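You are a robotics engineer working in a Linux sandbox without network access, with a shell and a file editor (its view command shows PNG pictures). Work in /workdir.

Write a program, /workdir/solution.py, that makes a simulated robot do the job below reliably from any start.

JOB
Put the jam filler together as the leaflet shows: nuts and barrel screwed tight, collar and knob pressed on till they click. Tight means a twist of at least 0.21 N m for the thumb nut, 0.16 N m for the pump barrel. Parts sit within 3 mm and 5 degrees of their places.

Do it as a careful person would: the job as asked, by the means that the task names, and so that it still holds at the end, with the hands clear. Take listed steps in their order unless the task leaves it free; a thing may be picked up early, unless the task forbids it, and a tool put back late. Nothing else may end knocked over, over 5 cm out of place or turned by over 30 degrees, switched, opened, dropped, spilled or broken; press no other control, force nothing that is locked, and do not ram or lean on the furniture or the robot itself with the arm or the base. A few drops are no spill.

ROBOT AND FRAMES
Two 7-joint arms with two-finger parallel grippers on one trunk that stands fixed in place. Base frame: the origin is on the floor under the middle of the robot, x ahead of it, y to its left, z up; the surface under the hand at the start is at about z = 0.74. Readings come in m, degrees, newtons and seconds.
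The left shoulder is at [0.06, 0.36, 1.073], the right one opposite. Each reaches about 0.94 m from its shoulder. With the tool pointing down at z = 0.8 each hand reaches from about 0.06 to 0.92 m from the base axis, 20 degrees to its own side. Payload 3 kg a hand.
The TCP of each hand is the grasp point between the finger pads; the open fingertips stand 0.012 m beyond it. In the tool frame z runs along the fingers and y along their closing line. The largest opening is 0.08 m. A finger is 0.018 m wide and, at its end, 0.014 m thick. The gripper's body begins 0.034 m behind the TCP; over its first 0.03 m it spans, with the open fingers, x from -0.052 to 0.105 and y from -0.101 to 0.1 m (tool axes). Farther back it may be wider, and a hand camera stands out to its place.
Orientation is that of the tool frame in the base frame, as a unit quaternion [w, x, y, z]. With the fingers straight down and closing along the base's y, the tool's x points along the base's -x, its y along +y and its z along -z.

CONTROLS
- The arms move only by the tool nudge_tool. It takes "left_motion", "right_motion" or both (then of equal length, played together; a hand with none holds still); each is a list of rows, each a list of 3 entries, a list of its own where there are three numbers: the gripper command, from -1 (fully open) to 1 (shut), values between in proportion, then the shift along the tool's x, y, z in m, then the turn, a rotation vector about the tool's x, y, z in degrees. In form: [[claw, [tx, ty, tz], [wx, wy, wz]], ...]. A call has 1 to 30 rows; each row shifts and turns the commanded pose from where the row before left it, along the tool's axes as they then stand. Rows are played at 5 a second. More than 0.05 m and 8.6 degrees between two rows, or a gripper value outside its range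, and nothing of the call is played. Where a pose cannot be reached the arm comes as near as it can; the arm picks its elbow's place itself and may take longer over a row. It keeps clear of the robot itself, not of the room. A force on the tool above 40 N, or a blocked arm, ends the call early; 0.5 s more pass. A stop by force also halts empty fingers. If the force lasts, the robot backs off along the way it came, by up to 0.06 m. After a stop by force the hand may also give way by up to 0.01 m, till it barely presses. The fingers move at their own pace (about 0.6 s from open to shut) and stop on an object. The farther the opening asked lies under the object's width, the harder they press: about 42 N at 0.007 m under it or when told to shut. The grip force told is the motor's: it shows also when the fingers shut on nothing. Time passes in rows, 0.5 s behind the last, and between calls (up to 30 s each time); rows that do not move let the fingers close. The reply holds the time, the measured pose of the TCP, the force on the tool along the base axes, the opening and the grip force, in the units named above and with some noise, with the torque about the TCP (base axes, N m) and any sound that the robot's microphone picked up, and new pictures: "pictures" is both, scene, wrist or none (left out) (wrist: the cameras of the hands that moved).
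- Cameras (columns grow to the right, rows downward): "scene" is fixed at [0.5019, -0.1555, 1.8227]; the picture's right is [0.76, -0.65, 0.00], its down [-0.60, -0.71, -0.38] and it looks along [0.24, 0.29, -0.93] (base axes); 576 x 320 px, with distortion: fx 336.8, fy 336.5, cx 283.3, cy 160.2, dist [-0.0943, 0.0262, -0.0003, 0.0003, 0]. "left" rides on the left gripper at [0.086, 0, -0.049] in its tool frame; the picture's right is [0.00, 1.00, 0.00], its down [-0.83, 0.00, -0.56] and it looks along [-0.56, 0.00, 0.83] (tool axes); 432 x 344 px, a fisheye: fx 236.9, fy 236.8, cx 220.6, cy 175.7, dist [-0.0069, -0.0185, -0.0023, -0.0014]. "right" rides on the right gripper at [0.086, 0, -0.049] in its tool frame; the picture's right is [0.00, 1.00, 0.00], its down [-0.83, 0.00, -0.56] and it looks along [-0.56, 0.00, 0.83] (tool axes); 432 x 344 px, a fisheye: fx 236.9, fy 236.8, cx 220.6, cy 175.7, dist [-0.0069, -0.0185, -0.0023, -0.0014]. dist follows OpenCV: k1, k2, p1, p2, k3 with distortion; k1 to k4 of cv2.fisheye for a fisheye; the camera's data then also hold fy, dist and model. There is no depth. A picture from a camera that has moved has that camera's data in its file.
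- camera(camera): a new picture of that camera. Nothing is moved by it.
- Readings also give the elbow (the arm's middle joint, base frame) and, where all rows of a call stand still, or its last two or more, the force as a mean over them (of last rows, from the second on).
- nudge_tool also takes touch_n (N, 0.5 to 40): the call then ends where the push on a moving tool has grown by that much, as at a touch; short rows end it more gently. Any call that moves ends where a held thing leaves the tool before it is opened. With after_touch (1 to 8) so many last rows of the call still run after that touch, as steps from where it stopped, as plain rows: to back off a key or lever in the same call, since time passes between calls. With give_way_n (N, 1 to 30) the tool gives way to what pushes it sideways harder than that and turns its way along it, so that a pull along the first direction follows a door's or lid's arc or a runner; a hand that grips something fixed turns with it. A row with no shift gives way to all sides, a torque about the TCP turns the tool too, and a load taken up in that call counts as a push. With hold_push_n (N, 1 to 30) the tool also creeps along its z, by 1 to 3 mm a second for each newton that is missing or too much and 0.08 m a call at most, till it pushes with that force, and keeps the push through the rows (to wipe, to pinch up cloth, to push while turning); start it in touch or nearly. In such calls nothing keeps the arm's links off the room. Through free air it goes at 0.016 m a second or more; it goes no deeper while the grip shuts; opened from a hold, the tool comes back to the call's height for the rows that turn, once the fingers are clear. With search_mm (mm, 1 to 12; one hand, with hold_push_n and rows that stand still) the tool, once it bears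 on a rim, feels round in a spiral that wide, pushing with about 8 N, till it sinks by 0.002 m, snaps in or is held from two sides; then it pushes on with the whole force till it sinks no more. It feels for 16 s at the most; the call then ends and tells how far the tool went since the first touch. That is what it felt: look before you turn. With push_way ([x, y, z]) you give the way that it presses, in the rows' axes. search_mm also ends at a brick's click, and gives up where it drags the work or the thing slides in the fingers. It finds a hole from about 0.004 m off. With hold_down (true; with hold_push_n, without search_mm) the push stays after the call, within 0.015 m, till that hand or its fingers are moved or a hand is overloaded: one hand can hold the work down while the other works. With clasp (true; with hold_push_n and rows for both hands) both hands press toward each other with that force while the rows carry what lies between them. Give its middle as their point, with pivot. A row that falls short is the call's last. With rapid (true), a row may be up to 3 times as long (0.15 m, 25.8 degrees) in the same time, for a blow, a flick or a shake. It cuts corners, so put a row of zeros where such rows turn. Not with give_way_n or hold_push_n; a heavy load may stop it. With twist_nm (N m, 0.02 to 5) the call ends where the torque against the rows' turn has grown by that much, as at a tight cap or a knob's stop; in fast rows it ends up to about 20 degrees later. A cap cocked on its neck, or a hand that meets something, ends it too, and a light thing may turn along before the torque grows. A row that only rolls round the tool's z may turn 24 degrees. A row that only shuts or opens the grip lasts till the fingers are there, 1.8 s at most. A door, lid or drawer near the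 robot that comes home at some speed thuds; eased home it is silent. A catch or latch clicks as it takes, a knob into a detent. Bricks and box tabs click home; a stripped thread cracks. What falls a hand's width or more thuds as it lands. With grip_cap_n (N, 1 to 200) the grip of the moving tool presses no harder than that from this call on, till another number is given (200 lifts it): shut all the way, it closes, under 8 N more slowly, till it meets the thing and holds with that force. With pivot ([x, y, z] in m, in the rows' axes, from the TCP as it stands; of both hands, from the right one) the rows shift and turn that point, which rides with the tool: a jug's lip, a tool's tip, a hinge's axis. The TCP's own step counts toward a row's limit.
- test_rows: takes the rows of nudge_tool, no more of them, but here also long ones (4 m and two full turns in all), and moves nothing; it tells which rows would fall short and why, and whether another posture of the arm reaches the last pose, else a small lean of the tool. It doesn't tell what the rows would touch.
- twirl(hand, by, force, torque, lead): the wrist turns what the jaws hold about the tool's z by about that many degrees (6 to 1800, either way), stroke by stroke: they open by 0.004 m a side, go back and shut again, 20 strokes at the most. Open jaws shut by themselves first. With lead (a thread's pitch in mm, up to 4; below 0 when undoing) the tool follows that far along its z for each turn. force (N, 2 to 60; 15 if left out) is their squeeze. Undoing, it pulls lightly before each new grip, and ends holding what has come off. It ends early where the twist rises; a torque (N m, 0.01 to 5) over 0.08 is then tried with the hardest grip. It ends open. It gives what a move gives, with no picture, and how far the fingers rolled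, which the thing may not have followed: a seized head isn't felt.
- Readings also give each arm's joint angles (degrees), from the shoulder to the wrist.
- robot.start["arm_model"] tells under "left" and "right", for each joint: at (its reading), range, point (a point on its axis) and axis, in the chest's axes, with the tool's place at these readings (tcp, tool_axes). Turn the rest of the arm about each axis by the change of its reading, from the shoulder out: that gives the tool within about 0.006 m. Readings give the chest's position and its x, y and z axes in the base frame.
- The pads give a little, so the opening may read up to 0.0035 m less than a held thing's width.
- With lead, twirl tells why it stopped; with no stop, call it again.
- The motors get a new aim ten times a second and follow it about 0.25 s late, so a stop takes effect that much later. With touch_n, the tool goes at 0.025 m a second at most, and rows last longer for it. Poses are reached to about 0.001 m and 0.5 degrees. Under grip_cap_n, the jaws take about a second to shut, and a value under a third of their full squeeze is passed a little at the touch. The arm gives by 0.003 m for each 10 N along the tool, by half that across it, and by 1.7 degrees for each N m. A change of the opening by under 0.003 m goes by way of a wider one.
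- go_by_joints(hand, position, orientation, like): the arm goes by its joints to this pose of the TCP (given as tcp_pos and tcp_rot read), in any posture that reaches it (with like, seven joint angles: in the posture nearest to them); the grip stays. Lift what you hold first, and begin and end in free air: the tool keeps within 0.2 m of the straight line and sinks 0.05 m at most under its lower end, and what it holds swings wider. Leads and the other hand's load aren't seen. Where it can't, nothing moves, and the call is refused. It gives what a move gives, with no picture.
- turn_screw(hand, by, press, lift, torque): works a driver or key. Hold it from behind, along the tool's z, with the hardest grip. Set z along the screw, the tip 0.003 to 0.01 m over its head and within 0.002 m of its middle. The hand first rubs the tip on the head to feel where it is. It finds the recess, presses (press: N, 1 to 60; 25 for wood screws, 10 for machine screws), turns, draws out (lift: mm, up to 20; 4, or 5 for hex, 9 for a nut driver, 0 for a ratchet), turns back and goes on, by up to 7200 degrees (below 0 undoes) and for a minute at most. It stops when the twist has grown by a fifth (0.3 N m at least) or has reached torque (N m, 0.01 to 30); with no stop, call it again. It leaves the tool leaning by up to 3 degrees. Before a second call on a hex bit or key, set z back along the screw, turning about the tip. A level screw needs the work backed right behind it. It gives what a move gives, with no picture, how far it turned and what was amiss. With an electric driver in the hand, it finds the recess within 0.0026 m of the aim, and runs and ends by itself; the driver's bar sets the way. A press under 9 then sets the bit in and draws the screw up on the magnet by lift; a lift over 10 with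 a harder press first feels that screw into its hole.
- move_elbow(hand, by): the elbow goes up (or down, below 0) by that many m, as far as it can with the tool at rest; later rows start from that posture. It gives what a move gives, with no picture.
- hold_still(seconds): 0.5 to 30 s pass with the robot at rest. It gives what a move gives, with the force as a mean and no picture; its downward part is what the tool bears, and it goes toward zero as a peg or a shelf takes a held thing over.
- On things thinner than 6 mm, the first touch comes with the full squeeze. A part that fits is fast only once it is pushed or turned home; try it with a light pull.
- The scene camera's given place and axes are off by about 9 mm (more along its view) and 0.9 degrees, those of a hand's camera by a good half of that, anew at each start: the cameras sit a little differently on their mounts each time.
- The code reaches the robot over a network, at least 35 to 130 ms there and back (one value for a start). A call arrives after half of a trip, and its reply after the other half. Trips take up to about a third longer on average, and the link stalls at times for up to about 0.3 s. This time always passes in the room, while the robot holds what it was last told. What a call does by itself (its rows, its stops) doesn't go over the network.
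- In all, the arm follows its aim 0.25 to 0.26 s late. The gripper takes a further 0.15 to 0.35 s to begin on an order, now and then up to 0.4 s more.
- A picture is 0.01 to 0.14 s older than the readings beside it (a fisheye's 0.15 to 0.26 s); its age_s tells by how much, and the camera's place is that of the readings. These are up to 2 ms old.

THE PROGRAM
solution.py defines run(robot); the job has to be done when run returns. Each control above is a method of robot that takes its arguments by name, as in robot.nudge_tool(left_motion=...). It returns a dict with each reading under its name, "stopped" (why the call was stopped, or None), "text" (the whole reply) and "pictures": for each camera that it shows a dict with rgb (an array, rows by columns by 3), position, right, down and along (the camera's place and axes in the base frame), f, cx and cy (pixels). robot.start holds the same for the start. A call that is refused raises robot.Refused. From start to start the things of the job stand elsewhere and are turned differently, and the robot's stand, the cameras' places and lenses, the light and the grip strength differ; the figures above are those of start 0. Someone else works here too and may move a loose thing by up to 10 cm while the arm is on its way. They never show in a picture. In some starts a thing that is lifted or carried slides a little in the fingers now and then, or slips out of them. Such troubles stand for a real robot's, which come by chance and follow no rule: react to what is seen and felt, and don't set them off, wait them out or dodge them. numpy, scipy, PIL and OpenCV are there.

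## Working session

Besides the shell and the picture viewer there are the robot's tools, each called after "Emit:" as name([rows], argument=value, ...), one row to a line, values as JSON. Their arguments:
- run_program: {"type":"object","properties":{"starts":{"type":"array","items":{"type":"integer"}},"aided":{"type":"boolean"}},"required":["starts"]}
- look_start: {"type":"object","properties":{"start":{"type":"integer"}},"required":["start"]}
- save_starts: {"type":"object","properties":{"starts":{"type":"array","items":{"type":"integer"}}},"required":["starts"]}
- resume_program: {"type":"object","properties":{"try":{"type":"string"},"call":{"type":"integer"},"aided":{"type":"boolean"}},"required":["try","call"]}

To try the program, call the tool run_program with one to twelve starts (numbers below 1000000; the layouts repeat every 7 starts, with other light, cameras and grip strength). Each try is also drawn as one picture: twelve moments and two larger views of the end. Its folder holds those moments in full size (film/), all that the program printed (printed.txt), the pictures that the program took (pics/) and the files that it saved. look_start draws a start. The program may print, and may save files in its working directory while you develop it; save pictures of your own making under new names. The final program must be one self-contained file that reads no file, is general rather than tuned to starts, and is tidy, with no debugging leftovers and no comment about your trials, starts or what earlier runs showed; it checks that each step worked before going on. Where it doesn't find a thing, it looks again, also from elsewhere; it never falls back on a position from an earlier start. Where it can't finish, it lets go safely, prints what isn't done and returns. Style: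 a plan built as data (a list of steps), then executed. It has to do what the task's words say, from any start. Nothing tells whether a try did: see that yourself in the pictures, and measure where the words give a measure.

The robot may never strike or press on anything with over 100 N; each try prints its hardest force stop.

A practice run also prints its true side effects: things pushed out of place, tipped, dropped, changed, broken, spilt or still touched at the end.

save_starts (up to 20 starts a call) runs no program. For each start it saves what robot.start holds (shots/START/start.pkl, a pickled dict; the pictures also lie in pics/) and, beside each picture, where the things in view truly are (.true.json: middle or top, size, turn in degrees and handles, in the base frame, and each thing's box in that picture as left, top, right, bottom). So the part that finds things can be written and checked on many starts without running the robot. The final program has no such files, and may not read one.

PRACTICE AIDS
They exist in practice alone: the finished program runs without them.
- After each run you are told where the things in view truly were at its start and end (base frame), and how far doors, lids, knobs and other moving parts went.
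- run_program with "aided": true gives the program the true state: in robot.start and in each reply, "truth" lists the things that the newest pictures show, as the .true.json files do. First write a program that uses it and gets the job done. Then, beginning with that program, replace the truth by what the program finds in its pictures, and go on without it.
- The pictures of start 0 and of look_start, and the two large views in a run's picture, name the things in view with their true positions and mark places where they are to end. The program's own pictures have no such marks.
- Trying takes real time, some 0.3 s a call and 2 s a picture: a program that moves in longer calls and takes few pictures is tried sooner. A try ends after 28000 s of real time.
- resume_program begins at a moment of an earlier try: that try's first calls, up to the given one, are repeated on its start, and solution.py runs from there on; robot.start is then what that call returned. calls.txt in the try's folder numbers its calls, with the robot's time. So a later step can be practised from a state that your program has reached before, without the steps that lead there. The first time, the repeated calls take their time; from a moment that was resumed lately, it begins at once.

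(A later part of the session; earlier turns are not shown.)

```bash
cd /workdir && cat src/b_vision.py
```

```text
# ---------------------------------------------------------------- pictures

def balance(first, second):
    return (first - second) / (first + second + 0.15)


def brightness(rgb):
    return np.log(rgb.mean(-1) + 0.05)


TONES = {
    "red": lambda rgb: balance(rgb[..., 0], rgb[..., 1]) / 0.35,
    "green": lambda rgb: balance(rgb[..., 1], rgb[..., 0]) / 0.2,
    "blue": lambda rgb: balance(rgb[..., 2], rgb[..., 0]) / 0.25,
    "unblue": lambda rgb: balance(rgb[..., 0], rgb[..., 2]) / 0.25,
    "yellow": lambda rgb: balance(rgb[..., 1], rgb[..., 2]) / 0.3,
    "dark": lambda rgb: -brightness(rgb) / 0.45,
    "dim": lambda rgb: -brightness(rgb) / 0.25,
}
PLAIN = {"steel": 0.35, "faint": 0.2}


def contrast(tone, inside, outside):
    """How well two colours fit the inside and the outside of an outline, from -1 to 1."""
    if tone in PLAIN:
        change = np.linalg.norm(np.log(inside + 0.05) - np.log(outside + 0.05), axis=-1) / PLAIN[tone]
    else:
        change = TONES[tone](inside) - TONES[tone](outside)
    return np.clip(change, -1, 1)


class Picture:
    """A fisheye picture of a hand camera, with its colours scaled so that the counter is white."""

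    def __init__(self, data, arm):
        self.arm, self.tool, self.fingers, self.load = arm, arm.pose, arm.fingers, arm.load
        self.told = frame(data["position"], Rotation.from_matrix(
            np.array([data["right"], data["down"], data["along"]], float).T).as_matrix())
        self.focal = np.array([data["f"], data["fy"]], float)
        self.centre = np.array([data["cx"], data["cy"]], float)
        self.dist = np.asarray(data["dist"], float)
        rgb = np.asarray(data["rgb"], np.float32)
        self.size = np.array(rgb.shape[1::-1])
        sample = rgb[::4, ::4].reshape(-1, 3) + 1
        sample = sample[sample.min(1) > 0.62 * sample.max(1)]
        white = np.median(sample[sample.sum(1) >= np.median(sample.sum(1))], axis=0)
        self.rgb = cv2.GaussianBlur(rgb / white.astype(np.float32), (0, 0), 0.6)

    @property
    def eye(self):
        return self.told @ self.arm.mount

    def carried(self, move):
        """The picture as if the hand, with all that it holds, had been moved."""
        other = copy.copy(self)
        other.told, other.tool = move @ self.told, move @ self.tool
        return other

    def screens(self, shape):
        """What the hand and its load put before the lens when this shape is looked for."""
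        screens = [(self.fingers, self.tool), (PALM, self.tool)]
        if self.load is not None and self.load is self.arm.load and self.load.shape is not shape:
            screens.append((self.load.shape, self.tool @ self.load.offset))
        return screens

    def stretch(self, angle):
        square = angle * angle
        k = self.dist
        return 1 + square * (k[0] + square * (k[1] + square * (k[2] + square * k[3])))

    def project(self, points):
        local = apply(inverse(self.eye), points)
        aside = np.hypot(local[..., 0], local[..., 1]) + 1e-12
        angle = np.minimum(np.arctan2(aside, local[..., 2]), 1.4)
        return local[..., :2] * (angle * self.stretch(angle) / aside)[..., None] * self.focal + self.centre

    def rays(self, pixels):
        flat = (np.asarray(pixels, float) - self.centre) / self.focal
        bent = np.linalg.norm(flat, axis=-1, keepdims=True) + 1e-12
        angle = bent
        for _ in range(6):
            angle = np.minimum(bent / self.stretch(angle), 1.4)
        return np.concatenate([flat / bent * np.sin(angle), np.cos(angle)], -1) @ self.eye[:3, :3].T

    def on_level(self, pixels, height):
        """Where the pixels' rays meet a level plane."""
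        rays, origin = self.rays(pixels), self.eye[:3, 3]
        return origin + rays * ((height - origin[2]) / np.minimum(rays[..., 2:], -1e-3))

    def shows(self, pixels, margin=5):
        inside = np.all((pixels > margin) & (pixels < self.size - 1 - margin), axis=-1)
        return inside & (np.linalg.norm((pixels - self.centre) / self.focal, axis=-1) < 0.98)

    def colours(self, pixels, smooth=cv2.INTER_LINEAR):
        pixels = pixels.astype(np.float32)
        return np.maximum(cv2.remap(self.rgb, pixels[..., 0], pixels[..., 1], smooth,
                                    borderMode=cv2.BORDER_REPLICATE), 0)

    def pixel_size(self, point):
        return length(point - self.eye[:3, 3]) / self.focal[0]

    def blobs(self, tone):
        """The pixels of each patch of this tone."""
        if tone == "dark":
            level = brightness(self.rgb)
            around = cv2.morphologyEx(level, cv2.MORPH_CLOSE, np.ones((71, 71), np.uint8))
            mask = (level < around - 0.65) & (self.rgb.min(-1) > 0.5 * self.rgb.max(-1) - 0.03)
        else:
            mask = TONES[tone](self.rgb) > 0.7
            if tone in ("green", "blue"):
                mask &= self.rgb.argmax(-1) == (1 if tone == "green" else 2)
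            if tone == "yellow":
                mask &= self.rgb[..., 0] > 0.9 * self.rgb[..., 1]
        count, labels, stats, _ = cv2.connectedComponentsWithStats(mask.astype(np.uint8))
        return [np.argwhere(labels == k)[:, ::-1] for k in range(1, count) if stats[k, cv2.CC_STAT_AREA] >= 25]


# ---------------------------------------------------------------- outlines

def rim_of(piece, pose, picture, spacing):
    """Points along a piece's outline as the picture sees it, and the way along it at each."""
    points = apply(pose, piece.points)
    eye = picture.eye
    sight = points - eye[:3, 3]
    ahead = unit(sight.mean(0))
    depth = sight @ ahead
    if depth.min() < 0.005:
        return np.zeros((0, 3)), np.zeros((0, 3))
    right = unit(np.cross(eye[:3, 1], ahead))
    flat = np.c_[sight @ right, sight @ np.cross(ahead, right)] / depth[:, None] * picture.focal
    loop = cv2.convexHull(flat.astype(np.float32), returnPoints=False).ravel()
    loop = np.append(loop, loop[0])
    run = np.r_[0, np.cumsum(np.linalg.norm(np.diff(flat[loop], axis=0), axis=1))]
    marks = np.linspace(0, run[-1], int(np.clip(run[-1] / spacing, 8, 500 / spacing)), endpoint=False)
    marks += marks[1] / 2
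    leg = np.clip(np.searchsorted(run, marks) - 1, 0, len(loop) - 2)
    start, way = points[loop[leg]], points[loop[leg + 1]] - points[loop[leg]]
    share = (marks - run[leg]) / np.maximum(run[leg + 1] - run[leg], 1e-9)
    return start + way * share[:, None], unit(way)


def outline(shape, pose, picture, others=(), spacing=2.5):
    """The visible outline of a shape: for each piece its tone, points, pixels and outward normals."""
    origin = picture.eye[:3, 3]
    centre = apply(pose, shape.middle) - origin
    screens = [(piece, pose, True) for piece in shape.solids]
    for other, where in list(others) + picture.screens(shape):
        for piece in other.solids:
            to_piece = apply(where, piece.middle) - origin
            along = np.clip(to_piece @ unit(centre), 0, length(centre))
            if length(to_piece - along * unit(centre)) < piece.radius + shape.radius:
                screens.append((piece, where, False))
    parts = []
    for piece in shape.pieces:
        if piece.tone is None:
            continue
        points, ways = rim_of(piece, pose, picture, spacing)
        pixels = picture.project(points)
        along = unit(picture.project(points + ways * 1e-4) - pixels)
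        normals = np.c_[along[:, 1], -along[:, 0]]
        seen = picture.shows(pixels)
        if not seen.any():
            continue
        distance = np.linalg.norm(points - origin, axis=1)
        probes = [origin + picture.rays(pixels + normals * out) * distance[:, None] for out in (-1, 2.5)]
        for screen, where, own in screens:
            if screen is piece:
                continue
            back = inverse(where)
            merges = own and piece.hull is not None and screen.tone == piece.tone
            for probe in probes:
                enter, leave = screen.crossing(apply(back, origin), apply(back, probe))
                seen &= ~((enter < leave) & (merges | (enter < 1 - (4 if own else 2) * MM / distance)))
        if seen.any():
            parts.append((piece.tone, points[seen], pixels[seen], normals[seen]))
    return parts


def extent(shape, pose, picture, others=()):
    """About how many pixels of a shape's outline are in sight."""
    return 6 * sum(len(points) for _, points, _, _ in outline(shape, pose, picture, others, 6))


def match_edges(parts, picture, reach):
    """Looks across an outline for the picture's edges: points, normals, misfit in pixels, trust."""
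    steps = np.arange(-reach - 2, reach + 2.01, 0.5)
    found = []
    for tone, points, pixels, normals in parts:
        profile = picture.colours(pixels[:, None] + steps[None, :, None] * normals[:, None], cv2.INTER_CUBIC)
        slope = np.linalg.norm(profile[:, 2:] - profile[:, :-2], axis=-1)
        before, here, after = slope[:, 2:-4], slope[:, 3:-3], slope[:, 4:-2]
        trust = contrast(tone, profile[:, :-8], profile[:, 8:]) * ((here >= before) & (here >= after))
        trust *= np.minimum(1, here / (0.4 * here.max(1, keepdims=True) + 1e-6))
        best = (trust * (1 - 0.35 * np.abs(steps[4:-4]) / reach)).argmax(1)
        pick = np.arange(len(best)), best
        bend = np.minimum(before[pick] - 2 * here[pick] + after[pick], -1e-6)
        misfit = steps[4:-4][best] + np.clip(0.25 * (before[pick] - after[pick]) / bend, -0.5, 0.5)
        found.append((points, normals, misfit, np.maximum(trust[pick], 0)))
    if not found:
        return np.zeros((0, 3)), np.zeros((0, 2)), np.zeros(0), np.zeros(0)
    return tuple(np.concatenate(column) for column in zip(*found))


def sensitivity(picture, points, normals, about):
    """How far the points move along their normals, in pixels, per mm and degree in a frame."""
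    pixels = picture.project(points)
    slope = np.stack([((picture.project(points + 1e-5 * axis) - pixels) * normals).sum(1) / 1e-5
                      for axis in np.eye(3)], axis=1)
    torque = np.cross(points - about[:3, 3], slope)
    return np.hstack([slope @ about[:3, :3] * MM, np.radians(torque @ about[:3, :3])])


def robust_step(slopes, misfit, trust, freedom, so_far, reach):
    """The change that best explains the misfit; freedom is how far each unknown may stray."""
    free = freedom > 0
    slopes, prior = slopes[:, free], (1.0 / freedom[free]) ** 2
    step = np.zeros(free.sum())
    for scale in np.geomspace(reach, max(0.45, reach / 6), 8):
        weight = trust / (1 + ((misfit - slopes @ step) / scale) ** 2)
        normal = slopes.T @ (slopes * weight[:, None]) + np.diag(prior)
        step = np.linalg.solve(normal, slopes.T @ (weight * misfit) - prior * so_far[free])
    change = np.zeros(len(freedom))
    change[free] = step
    return change


def nudge(change):
    return frame(change[:3] * MM, turn(change[3:]))


def agreement(misfit, trust):
    """The share of an outline that lies on edges of the right kind."""
    if len(misfit) < 12:
        return 0.0
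    return float(np.mean(np.minimum(1, 2 * trust) * (np.abs(misfit) < 1.3)))


def fit(shape, pose, pictures, freedom, about=None, others=(), reaches=(5, 3, 2)):
    """Moves a shape onto the pictures' edges, within its freedom (mm, degrees) in a frame."""
    about = frame(pose[:3, 3]) if about is None else about
    freedom, so_far, start = np.array(freedom, float), np.zeros(6), pose
    for reach in reaches:
        slopes, misfits, trusts = [], [], []
        for picture in pictures:
            points, normals, misfit, trust = match_edges(outline(shape, pose, picture, others), picture, reach)
            slopes.append(sensitivity(picture, points, normals, about @ frame(so_far[:3] * MM)))
            misfits.append(misfit)
            trusts.append(trust)
        slopes, misfit, trust = np.vstack(slopes), np.concatenate(misfits), np.concatenate(trusts)
        change = robust_step(slopes, misfit, trust, freedom, so_far, reach)
        so_far += change
        pose = about @ nudge(so_far) @ inverse(about) @ start
    return pose, agreement(misfit - slopes @ change, trust)


def likeness(shape, pose, picture, shifts, others=(), spacing=6.0, blur=2.0):
    """For each shift of a shape, how strongly the picture shows its outline there."""
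    total, count = np.zeros(len(shifts)), 0
    for tone, points, _, normals in outline(shape, pose, picture, others, spacing):
        pixels = picture.project(points[None] + shifts[:, None])
        across = contrast(tone, *[picture.colours(pixels + side * blur * normals) for side in SIDES])
        total += (across * picture.shows(pixels)).sum(1)
        count += len(points)
    return total / max(count, 10)


def scan(shape, pose, pictures, shifts, others=(), spacing=6.0):
    """The best of these shifts of a shape, and its likeness there."""
    scores = np.mean([likeness(shape, pose, picture, shifts, others, spacing) for picture in pictures], axis=0)
    sizes = np.linalg.norm(shifts, axis=1)
    best = int((scores - 0.04 * sizes / sizes.max()).argmax())
    return shifted(pose, shifts[best]), float(scores[best])


def level_shifts(span, step):
    marks = np.arange(-np.ceil(span / step), np.ceil(span / step) + 1) * step
    return np.array(list(product(marks, marks, [0])))


def slide(shape, pose, picture, span, others=(), spacing=6.0):
    """The best place for a shape within a level span, and its likeness there."""
    shifts = level_shifts(span, 2 * picture.pixel_size(apply(pose, shape.middle)))
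    return scan(shape, pose, [picture], shifts, others, spacing)


def calibrate(arm, thing, pictures, others):
    """Finds how a hand's camera really sits, from several views of one thing at rest."""
    freedom = np.array([8, 8, 8, 1, 1, 1, 30, 30, 0, 0, 0, 10], float)
    so_far = np.r_[arm.mount[:3, 3] / MM, turn_of(arm.mount), np.zeros(6)]
    for round_, reach in enumerate((3, 8, 5, 3, 2, 2)):
        slopes, misfits, trusts = [], [], []
        for picture in pictures:
            pose = thing.pose
            if round_ == 0:
                pose, _ = slide(thing.shape, pose, picture, 0.03, others)
                pose, _ = fit(thing.shape, pose, [picture], (20, 20, 20, 0, 0, 5), None, others, (8, 5, 3))
            points, normals, misfit, trust = match_edges(outline(thing.shape, pose, picture, others), picture, reach)
            believed = apply(thing.pose @ inverse(pose), points)
            misfits.append(misfit + ((picture.project(points) - picture.project(believed)) * normals).sum(1))
            slopes.append(np.hstack([-sensitivity(picture, believed, normals, picture.eye),
                                     sensitivity(picture, believed, normals, frame(thing.place))]))
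            trusts.append(trust)
        slopes, misfit, trust = np.vstack(slopes), np.concatenate(misfits), np.concatenate(trusts)
        change = robust_step(slopes, misfit, trust, freedom, so_far, 20 if round_ == 0 else reach)
        so_far += change
        arm.mount = nudge(so_far[:6])
        thing.pose = shifted(spun(thing.pose, change[11]), change[6:9] * MM)
    return agreement(misfit - slopes @ change, trust)
```

```bash
cd /workdir && cat src/c_motion.py src/d_search.py
```

```text
# ---------------------------------------------------------------- arms

def split(pose, near):
    """A tool's axes as a yaw (the one nearest to a given yaw) and a lean off the vertical."""
    lean = swing(-UP, pose[:3, 2])
    upright = turn(lean).T @ pose[:3, :3] @ FINGERS_DOWN
    return wrap(bearing(upright[:, 0]), near), lean


def apart(first, second):
    return length(first[:3, 3] - second[:3, 3])


class Arm:
    """One arm: its latest readings, its reach and the ways to move it."""

    LONGEST, WRIST_BEHIND, WRIST_ASIDE = 0.719, 0.207, 0.088
    CAMERA_PLACE, CAMERA_SIGHT = np.array([0.086, 0, -0.049]), unit(np.array([-0.56, 0, 0.83]))

    def __init__(self, robot, side):
        self.robot, self.side = robot, side
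        self.outward = 1 if side == "left" else -1
        self.shoulder = np.add(robot.start["chest position"], robot.start["arm_model"][side]["point"][0])
        self.rest = frame(self.shoulder + (0.33, 0.1 * self.outward, -0.03), FINGERS_DOWN)
        self.mount = np.eye(4)
        self.load = None
        self.claw = -1.0
        self.heard = []
        self.read(robot.start)

    def read(self, reply):
        w, x, y, z = reply[f"{self.side}_tcp_rot"]
        self.pose = frame(reply[f"{self.side}_tcp_pos"], Rotation.from_quat([x, y, z, w]).as_matrix())
        roll = self.outward * reply[f"{self.side}_joint angles"][-1]
        self.yaw = split(self.pose, self.facing(self.pose[:3, 3]) + roll)[0]
        self.force = np.array(reply[f"{self.side}_force"], float)
        self.moment = np.array(reply[f"{self.side}_moment"], float)
        self.opening = reply[f"{self.side}_grip_width"]
        self.stopped = reply["stopped"]
        self.heard += re.findall(r"\w+", " ".join(re.findall(r"heard: (.*)", reply["text"])))

    @property
    def fingers(self):
        return fingers(round(max(self.opening, 0) / MM))

    @property
    def holding(self):
        return self.load is not None and self.opening > MM

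    def facing(self, point):
        return bearing(point - self.shoulder)

    def yaw_for(self, pose):
        """A pose's yaw as the wrist would have to wind to it."""
        return split(pose, self.facing(pose[:3, 3]) - 45 * self.outward)[0]

    def winding(self, pose):
        return self.outward * (self.yaw_for(pose) - self.facing(pose[:3, 3]))

    def slack(self, pose):
        """How much of the arm's length is to spare at a pose."""
        along = pose[:3, 2]
        wrist = pose[:3, 3] - self.WRIST_BEHIND * along - self.shoulder
        depth = wrist @ along
        return self.LONGEST - float(np.hypot(length(wrist - depth * along) - self.WRIST_ASIDE, depth))

    def within_reach(self, pose, spare=2 * MM):
        """The pose, drawn towards the shoulder if it is too far out."""
        for _ in range(4):
            pose = shifted(pose, heading(self.facing(pose[:3, 3])) * min(0.0, self.slack(pose) - spare))
        return pose

    def vantage(self, target, distance, winding=0.0, lean=0.0):
        """A pose whose camera looks at a point, with the fingers raised outwards by lean."""
        facing = self.facing(target)
        axes = turn(-lean * heading(facing + 90)) @ tool_axes(facing + self.outward * winding)
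        place = target - axes @ (distance * self.CAMERA_SIGHT + self.CAMERA_PLACE)
        return self.within_reach(frame(place, axes), 0.01)

    def line(self, start, end, step=0.04):
        """Poses from start to end that are at most one row apart."""
        yaw, lean = split(start, self.yaw)
        to_yaw, to_lean = split(end, yaw)
        if abs(to_yaw - yaw) > 15:
            to_yaw = self.yaw_for(end)
        count = int(max(apart(start, end) / step, (abs(to_yaw - yaw) + length(to_lean - lean)) / 8)) + 1
        return [frame(start[:3, 3] + share * (end - start)[:3, 3],
                      turn(lean + share * (to_lean - lean)) @ tool_axes(yaw + share * (to_yaw - yaw)))
                for share in np.arange(1, count + 1) / count]

    def call(self, control, **arguments):
        self.read(getattr(self.robot, control)(**arguments))

    def play(self, poses, **options):
        """Takes the tool through these poses; it ends early where a call is stopped."""
        steps = [inverse(before) @ after for before, after in zip([self.pose] + poses, poses)]
        rows = [[self.claw, step[:3, 3].tolist(), turn_of(step).tolist()] for step in steps]
        for first in range(0, len(rows), 30):
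            self.call("nudge_tool", **{f"{self.side}_motion": rows[first:first + 30]}, **options)
            if self.stopped:
                break

    def follow(self, poses, **options):
        """Plays poses through free air and checks that the tool arrived."""
        self.play(poses, **options)
        if not self.stopped and apart(self.pose, poses[-1]) > 0.005:
            nearest = int(np.argmin([apart(self.pose, pose) for pose in poses]))
            self.play(self.line(self.pose, poses[nearest], 0.01) + poses[nearest + 1:], **options)
        if self.stopped or apart(self.pose, poses[-1]) > 0.012:
            raise Setback(f"the {self.side} hand did not arrive ({self.stopped or 'out of reach'})")

    def move(self, pose, step=0.04, **options):
        self.follow(self.line(self.pose, pose, step), **options)

    def settle(self, pose, tolerance=0.5 * MM, tries=5):
        """Corrects what the joints' friction leaves of a move."""
        for attempt in range(tries):
            error = inverse(self.pose) @ pose
            shift, lean = error[:3, 3], turn_of(error)
            if length(shift) < tolerance and length(lean) < 0.7:
                break
            share = 0.7 if attempt else 1.0
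            self.move(self.pose @ frame(share * shift, turn(share * lean * min(1, length(lean)))), 0.01)

    def feel(self, pose, force, step=1.5 * MM):
        """Moves slowly towards a pose and tells whether a touch ended the move."""
        self.play(self.line(self.pose, pose, step), touch_n=force)
        return bool(self.stopped)

    def roll(self, angle, rows, **options):
        """Turns the tool about its own axis, clockwise as seen from the wrist."""
        motion = [[self.claw, [0, 0, 0], [0, 0, angle / rows]]] * rows
        self.call("nudge_tool", **{f"{self.side}_motion": motion}, **options)

    def push(self, way, force, rows=5, **options):
        """Presses along a direction with a steady force."""
        self.roll(0, rows, hold_push_n=force, push_way=(way @ self.pose[:3, :3]).tolist(), **options)

    def grip(self, opening):
        """Sets the fingers; at 0 they shut with all their force."""
        self.claw = float(np.clip(1 - opening / 0.04, -1, 1))
        self.play([self.pose])

    def pause(self, seconds=0.5):
        self.call("hold_still", seconds=seconds)

    def look(self):
        self.pause()
        return Picture(self.robot.camera(camera=self.side)["pictures"][self.side], self)


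# ---------------------------------------------------------------- finding things

@dataclass(frozen=True)
class Mark:
    """The coloured patch that gives a thing away: tone, middle and sides (mm), step in yaw."""
    tone: str
    point: tuple
    sides: tuple
    step: int = 360


MARKS = {
    "base": Mark("red", (0, -40, 12), (40, 150), 90),
    "board": Mark("yellow", (0, 0, 6), (190, 250), 90),
    "block": Mark("blue", (-36, 0, 32), (42, 42), 4),
    "lid": Mark("blue", (0, 0, 23), (23, 28)),
    "cage": Mark("blue", (0, 0, 18), (27, 40)),
    "collar": Mark("green", (0, 0, 9), (37, 40)),
    "knob": Mark("red", (0, 0, 23), (37, 40)),
    "nut": Mark("dark", (0, 0, 9), (28, 30)),
    "nozzle": Mark("red", (0, 0, 28), (18, 21), 10),
}
FORWARDS = turn([90, 0, 0]) @ turn([0, 0, 90])
RACK = {
    "left nozzle": frame(np.array([-85, -4, 22]) * MM, FORWARDS),
    "right nozzle": frame(np.array([-15, -4, 22]) * MM, FORWARDS),
    "barrel": frame(np.array([-25, 55, 6]) * MM),
    "piston": frame(np.array([-90, 55, 6]) * MM),
    "hopper": frame(np.array([70, 40, 6]) * MM),
    "ball": frame(np.array([75, -57, 10]) * MM),
}
LOOSE = ("base", "board", "block", "lid", "cage", "collar", "knob", "left nut", "right nut")
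RESTS = {
    "block": (0,), "nut": (0, 42, 90, 180), "nozzle": (94,), "barrel": (0, 90, 180), "piston": (0, 94),
    "collar": (0, 90, 180), "knob": (0, 60, 180), "cage": (0, 90, 180), "ball": (0,),
    "hopper": (0, 63, 90, 180), "lid": (0,),
}
RESTING, TUMBLED = (8, 8, 0, 0, 0, 5), (8, 8, 8, 8, 8, 8)
SEEN = 0.55
COUNTER_DEPTH = 0.45


class Scene:
    """All that is known about the counter and the things on it."""

    def __init__(self):
        self.things = {name: Thing(name, name.split()[-1]) for name in LOOSE + tuple(RACK)}
        self.front = None

    def __getitem__(self, name):
        return self.things[name]

    def known(self, *without):
        return [thing for thing in self.things.values() if thing.known and thing not in without]

    def small(self):
        """The things that stand loose and may be put aside."""
        return [thing for thing in self.known() if thing.name in LOOSE[3:] + ("hopper",) and thing.carrier is None]

    def cloud(self, *without):
        return np.vstack([np.zeros((0, 3))] + [apply(thing.pose, thing.shape.skin) for thing in self.known(*without)])

    def screens(self, *without):
        """The things at rest, which may hide others."""
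        return [(other.shape, other.pose) for other in self.known(*without) if other.root.carrier is None]

    def touched(self):
        for thing in self.things.values():
            thing.views = []

    def confirm(self, thing, picture, span=0.01, least=SEEN):
        """Measures a resting thing anew; false if the picture shows that it is not about where it was."""
        thing, block = thing.root, self["block"]
        shape, others = thing.shape, self.screens(thing)
        if block.fitted and block.root is thing:
            shape, others = shape.joined(block.shape, block.offset), self.screens(thing, block)
        if extent(shape, thing.pose, picture, others) < 1.5 * shape.radius / picture.pixel_size(thing.middle):
            trace("   hidden", thing.name, picture.number)  #DEV
            return True
        pose, quality = fit(shape, thing.pose, [picture], RESTING, None, others)
        if quality < 0.85:
            nearby = slide(shape, thing.pose, picture, span, others)[0]
            second = fit(shape, nearby, [picture], RESTING, None, others)
            pose, quality = second if second[1] > quality + 0.05 else (pose, quality)
        log("confirm", thing, pose, quality, picture)  #DEV
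        if quality < least:
            return quality >= 0.8 * thing.merit
        thing.views = (thing.views[-1:] if apart(pose, thing.pose) < 2.5 * MM else []) + [picture]
        if len(thing.views) > 1:
            pose = fit(shape, pose, thing.views, RESTING, None, others, (3, 2))[0]
        thing.pose = pose
        return True

    def refresh(self, pictures):
        """Measures anew the loose things that these pictures show well, for a fall may have pushed them."""
        for thing, picture in product(self.known(), pictures):
            near = picture.shows(picture.project(thing.middle), 50) and picture.pixel_size(thing.middle) < 1.4 * MM
            if near and thing.carrier is None:
                self.confirm(thing, picture, 0.02, 0.8)

    def sound(self, part, home, expected, travel, picture):
        """Measures a part that should be on its way into a seat: its pose and how well that fits."""
        others, play = self.screens(part), (0.1, 0.1, 3, 0.5, 0.5, 0)
        start = home @ frame(expected * MM * UP)
        pose, quality = fit(part.shape, start, [picture], play, start, others)
        shifts = np.outer(np.arange(-6, 6.1, 0.5) * MM, home[:3, 2])
        for short in np.arange(0, travel + 1, 12) * MM:
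            start = scan(part.shape, home @ frame(short * UP), [picture], shifts, others, 4)[0]
            trial = fit(part.shape, start, [picture], play, start, others)
            pose, quality = trial if trial[1] > quality + 0.1 else (pose, quality)
        log("sound", part, pose, quality, picture)  #DEV
        return pose, quality

    def proposals(self, thing, picture):
        """Poses at which the picture might show the thing, from the patches of its colour."""
        mark, others = MARKS[thing.kind], self.screens(thing)
        point = np.array(mark.point) * MM
        if thing.lost:
            last = rested(thing.shape, ground(apply(thing.last_pose, thing.shape.middle)), bearing(thing.last_pose[:3, 0]))
            yield slide(thing.shape, last, picture, 0.1, others, 12)[0]
        for pixels in picture.blobs(mark.tone):
            patch = picture.on_level(pixels, TABLE + point[2])
            centre, sides, angle = cv2.minAreaRect((patch[:, :2] / MM).astype(np.float32))
            ratio = np.sort(sides) / mark.sides
            centre = np.r_[np.array(centre) * MM, TABLE + point[2]]
            if ratio.min() < 0.55 or ratio[0] > 1.6 or ratio[1] > 2.4 or picture.pixel_size(centre) > 2.5 * MM:
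                continue
            poses = [frame(centre, turn(UP * (angle + yaw))) @ frame(-point) for yaw in range(0, 360, mark.step)]
            span = max(0.006, 0.08 * mark.sides[1] * MM)
            if len(poses) > 4:
                poses = sorted(poses, key=lambda pose: -slide(thing.shape, pose, picture, 3 * MM, (), 12)[1])[:3]
            yield max((slide(thing.shape, pose, picture, span, others) for pose in poses), key=lambda x: x[1])[0]

    def vacant(self, thing, pose):
        """Whether a thing could be at a pose without lying inside another."""
        skin = apply(pose, thing.shape.skin)
        depths = [clearance(other.shape, other.pose, skin) for other in self.known(thing)]
        return min(depths + [clearance(thing.shape, pose, self.cloud(thing))]) > -4 * MM

    def find(self, thing, pictures):
        """Looks for a thing all over these pictures and tells whether it is there."""
        others = self.screens(thing)
        found = []
        for picture in pictures:
            for pose in self.proposals(thing, picture):
                pose, quality = fit(thing.shape, pose, [picture], RESTING, None, others)
                fresh = all(apart(pose, earlier) > 3 * MM for _, earlier in found)
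                if fresh and quality > 0.4 and self.vacant(thing, pose):
                    pose, quality = fit(thing.shape, pose, pictures, RESTING, None, others)
                    found.append((quality, pose))
                    log("found", thing, pose, quality, picture)  #DEV
        quality, pose = max(found, key=lambda x: x[0], default=(0, None))
        if quality >= SEEN:
            thing.found(pose, quality)
        return quality >= SEEN

    def guesses(self, thing, picture, around, span):
        """Poses for a thing that may have tumbled, likeliest first, from a sweep round a place."""
        shape = thing.shape
        step = max(2.4 * MM, shape.radius / 15)
        cell = level_shifts(15 * step, step)
        attitudes = [(yaw, tilt) for tilt in RESTS[thing.kind] for yaw in np.linspace(
            0, 360, int(2.4 * shape.radius * np.sin(np.radians(tilt)) / step) + 1, endpoint=False)]
        taken = self.cloud(thing)
        taken = cKDTree(taken[taken[:, 2] > TABLE + 0.013, :2])
        found = []
        for spot in ground(around) + level_shifts(max(0.0, span - 15 * step), 30 * step):
            places = spot + cell
            shifts = cell[picture.shows(picture.project(places)) & (taken.query(places[:, :2])[0] > 2 * MM)
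                          & (np.abs(places[:, 0] - self.front - COUNTER_DEPTH / 2) < COUNTER_DEPTH / 2)]
            blur = max(2.0, 0.8 * step / picture.pixel_size(spot))
            for yaw, tilt in attitudes if len(shifts) else ():
                pose = rested(shape, spot, yaw, tilt)
                scores = likeness(shape, pose, picture, shifts, (), 4 * blur, blur)
                found.append((scores.max(), shifted(pose, shifts[scores.argmax()])))
        return [pose for _, pose in sorted(found, key=first, reverse=True)]

    def weigh(self, thing, pose, pictures):
        """Fits a thing freely; the merit is less where it is hidden, hangs in the air or lies in the counter."""
        shape, others = thing.shape, self.screens(thing)
        middle = frame(apply(pose, shape.middle))
        pose, quality = fit(shape, pose, pictures, TUMBLED, middle, others, (6, 4, 3, 2))
        lean = swing(pose[:3, 2], UP * np.sign(pose[2, 2]))
        if length(lean) < 14:
            level = spun(pose, 1, apply(pose, shape.middle), lean)
            level = fit(shape, level, pictures, (3, 3, 3, 0, 0, 3), middle, others, (3, 2))
            pose, quality = level if level[1] > quality - 0.04 else (pose, quality)
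        shown, whole = (sum(extent(shape, pose, view, screens) for view in pictures) for screens in (others, ()))
        gap = min(lowest(shape, pose) - TABLE, max(0.0, clearance(shape, pose, self.cloud(thing)) - MM))
        merit = quality - 0.3 * (1 - shown / max(whole, 1)) - 0.03 * max(0.0, abs(gap) / MM - 1)
        log("weigh", thing, pose, merit, pictures[-1])  #DEV
        return merit * self.vacant(thing, pose), pose

    def hunt(self, thing, pictures, around, span):
        """The merits and poses, best first, that a thing may have in several pictures of one place."""
        starts = []
        for picture in pictures[:2]:
            tried = []
            swept = thing.kind != "block"
            for pose in self.guesses(thing, picture, around, span) if swept else self.proposals(thing, picture):
                middle = apply(pose, thing.shape.middle)
                if len(tried) < 40 and sum(length(middle - other) < 0.02 for other in tried) < 1.2 / span:
                    tried.append(middle)
                    ray = picture.eye[:3, 3] - middle
                    starts.append(scan(thing.shape, pose, pictures, np.outer(np.arange(30) * MM, ray / ray[2])))
        starts = [pose for pose, _ in sorted(starts, key=lambda start: -start[1])[:24]]
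        if thing.name in RACK and self["board"].known:
            starts.append(self["board"].pose @ RACK[thing.name])
        return sorted((self.weigh(thing, pose, pictures) for pose in starts), key=first, reverse=True)

    def suspects(self, thing, pictures, around):
        """The few places round a point that are worth a closer look for a thing."""
        places = []
        for merit, pose in self.hunt(thing, pictures, around, 0.17):
            middle = apply(pose, thing.shape.middle)
            if merit > 0.42 and all(length(middle - other) > 0.03 for other in places):
                places.append(middle)
        return places[:3]

    def stock_board(self, pictures):
        """Takes the washed parts to be in their holders, with the board the way round that fits."""
        def evidence(pose):
            return sum(slide(self[name].shape, pose @ holder, picture, 0.005)[1]
                       for name, holder in RACK.items() for picture in pictures)

        board = self["board"]
        board.pose = max((board.pose, spun(board.pose, 180)), key=evidence)
        for name, holder in RACK.items():
            self[name].pose = board.pose @ holder

    def find_front(self, pictures):
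        """Finds the counter's front edge: the first sharp line that runs all across."""
        xs, ys = np.arange(0.35, 0.8, 0.002), np.arange(-0.3, 0.6, 0.01)
        points = np.stack(np.broadcast_arrays(xs[:, None], ys[None], TABLE), -1)
        steps = []
        for picture in pictures:
            pixels = picture.project(points)
            level, shown = np.log(picture.colours(pixels)[..., 2] + 0.05), picture.shows(pixels)
            steps.append(np.where(shown[6:] & shown[:-6], level[6:] - level[:-6], np.nan))
        steps = np.hstack(steps)
        counted = np.isfinite(steps).sum(1) >= 20
        self.front = float(xs[3:-3][counted][np.nanmedian(steps[counted], axis=1).argmax()])
```

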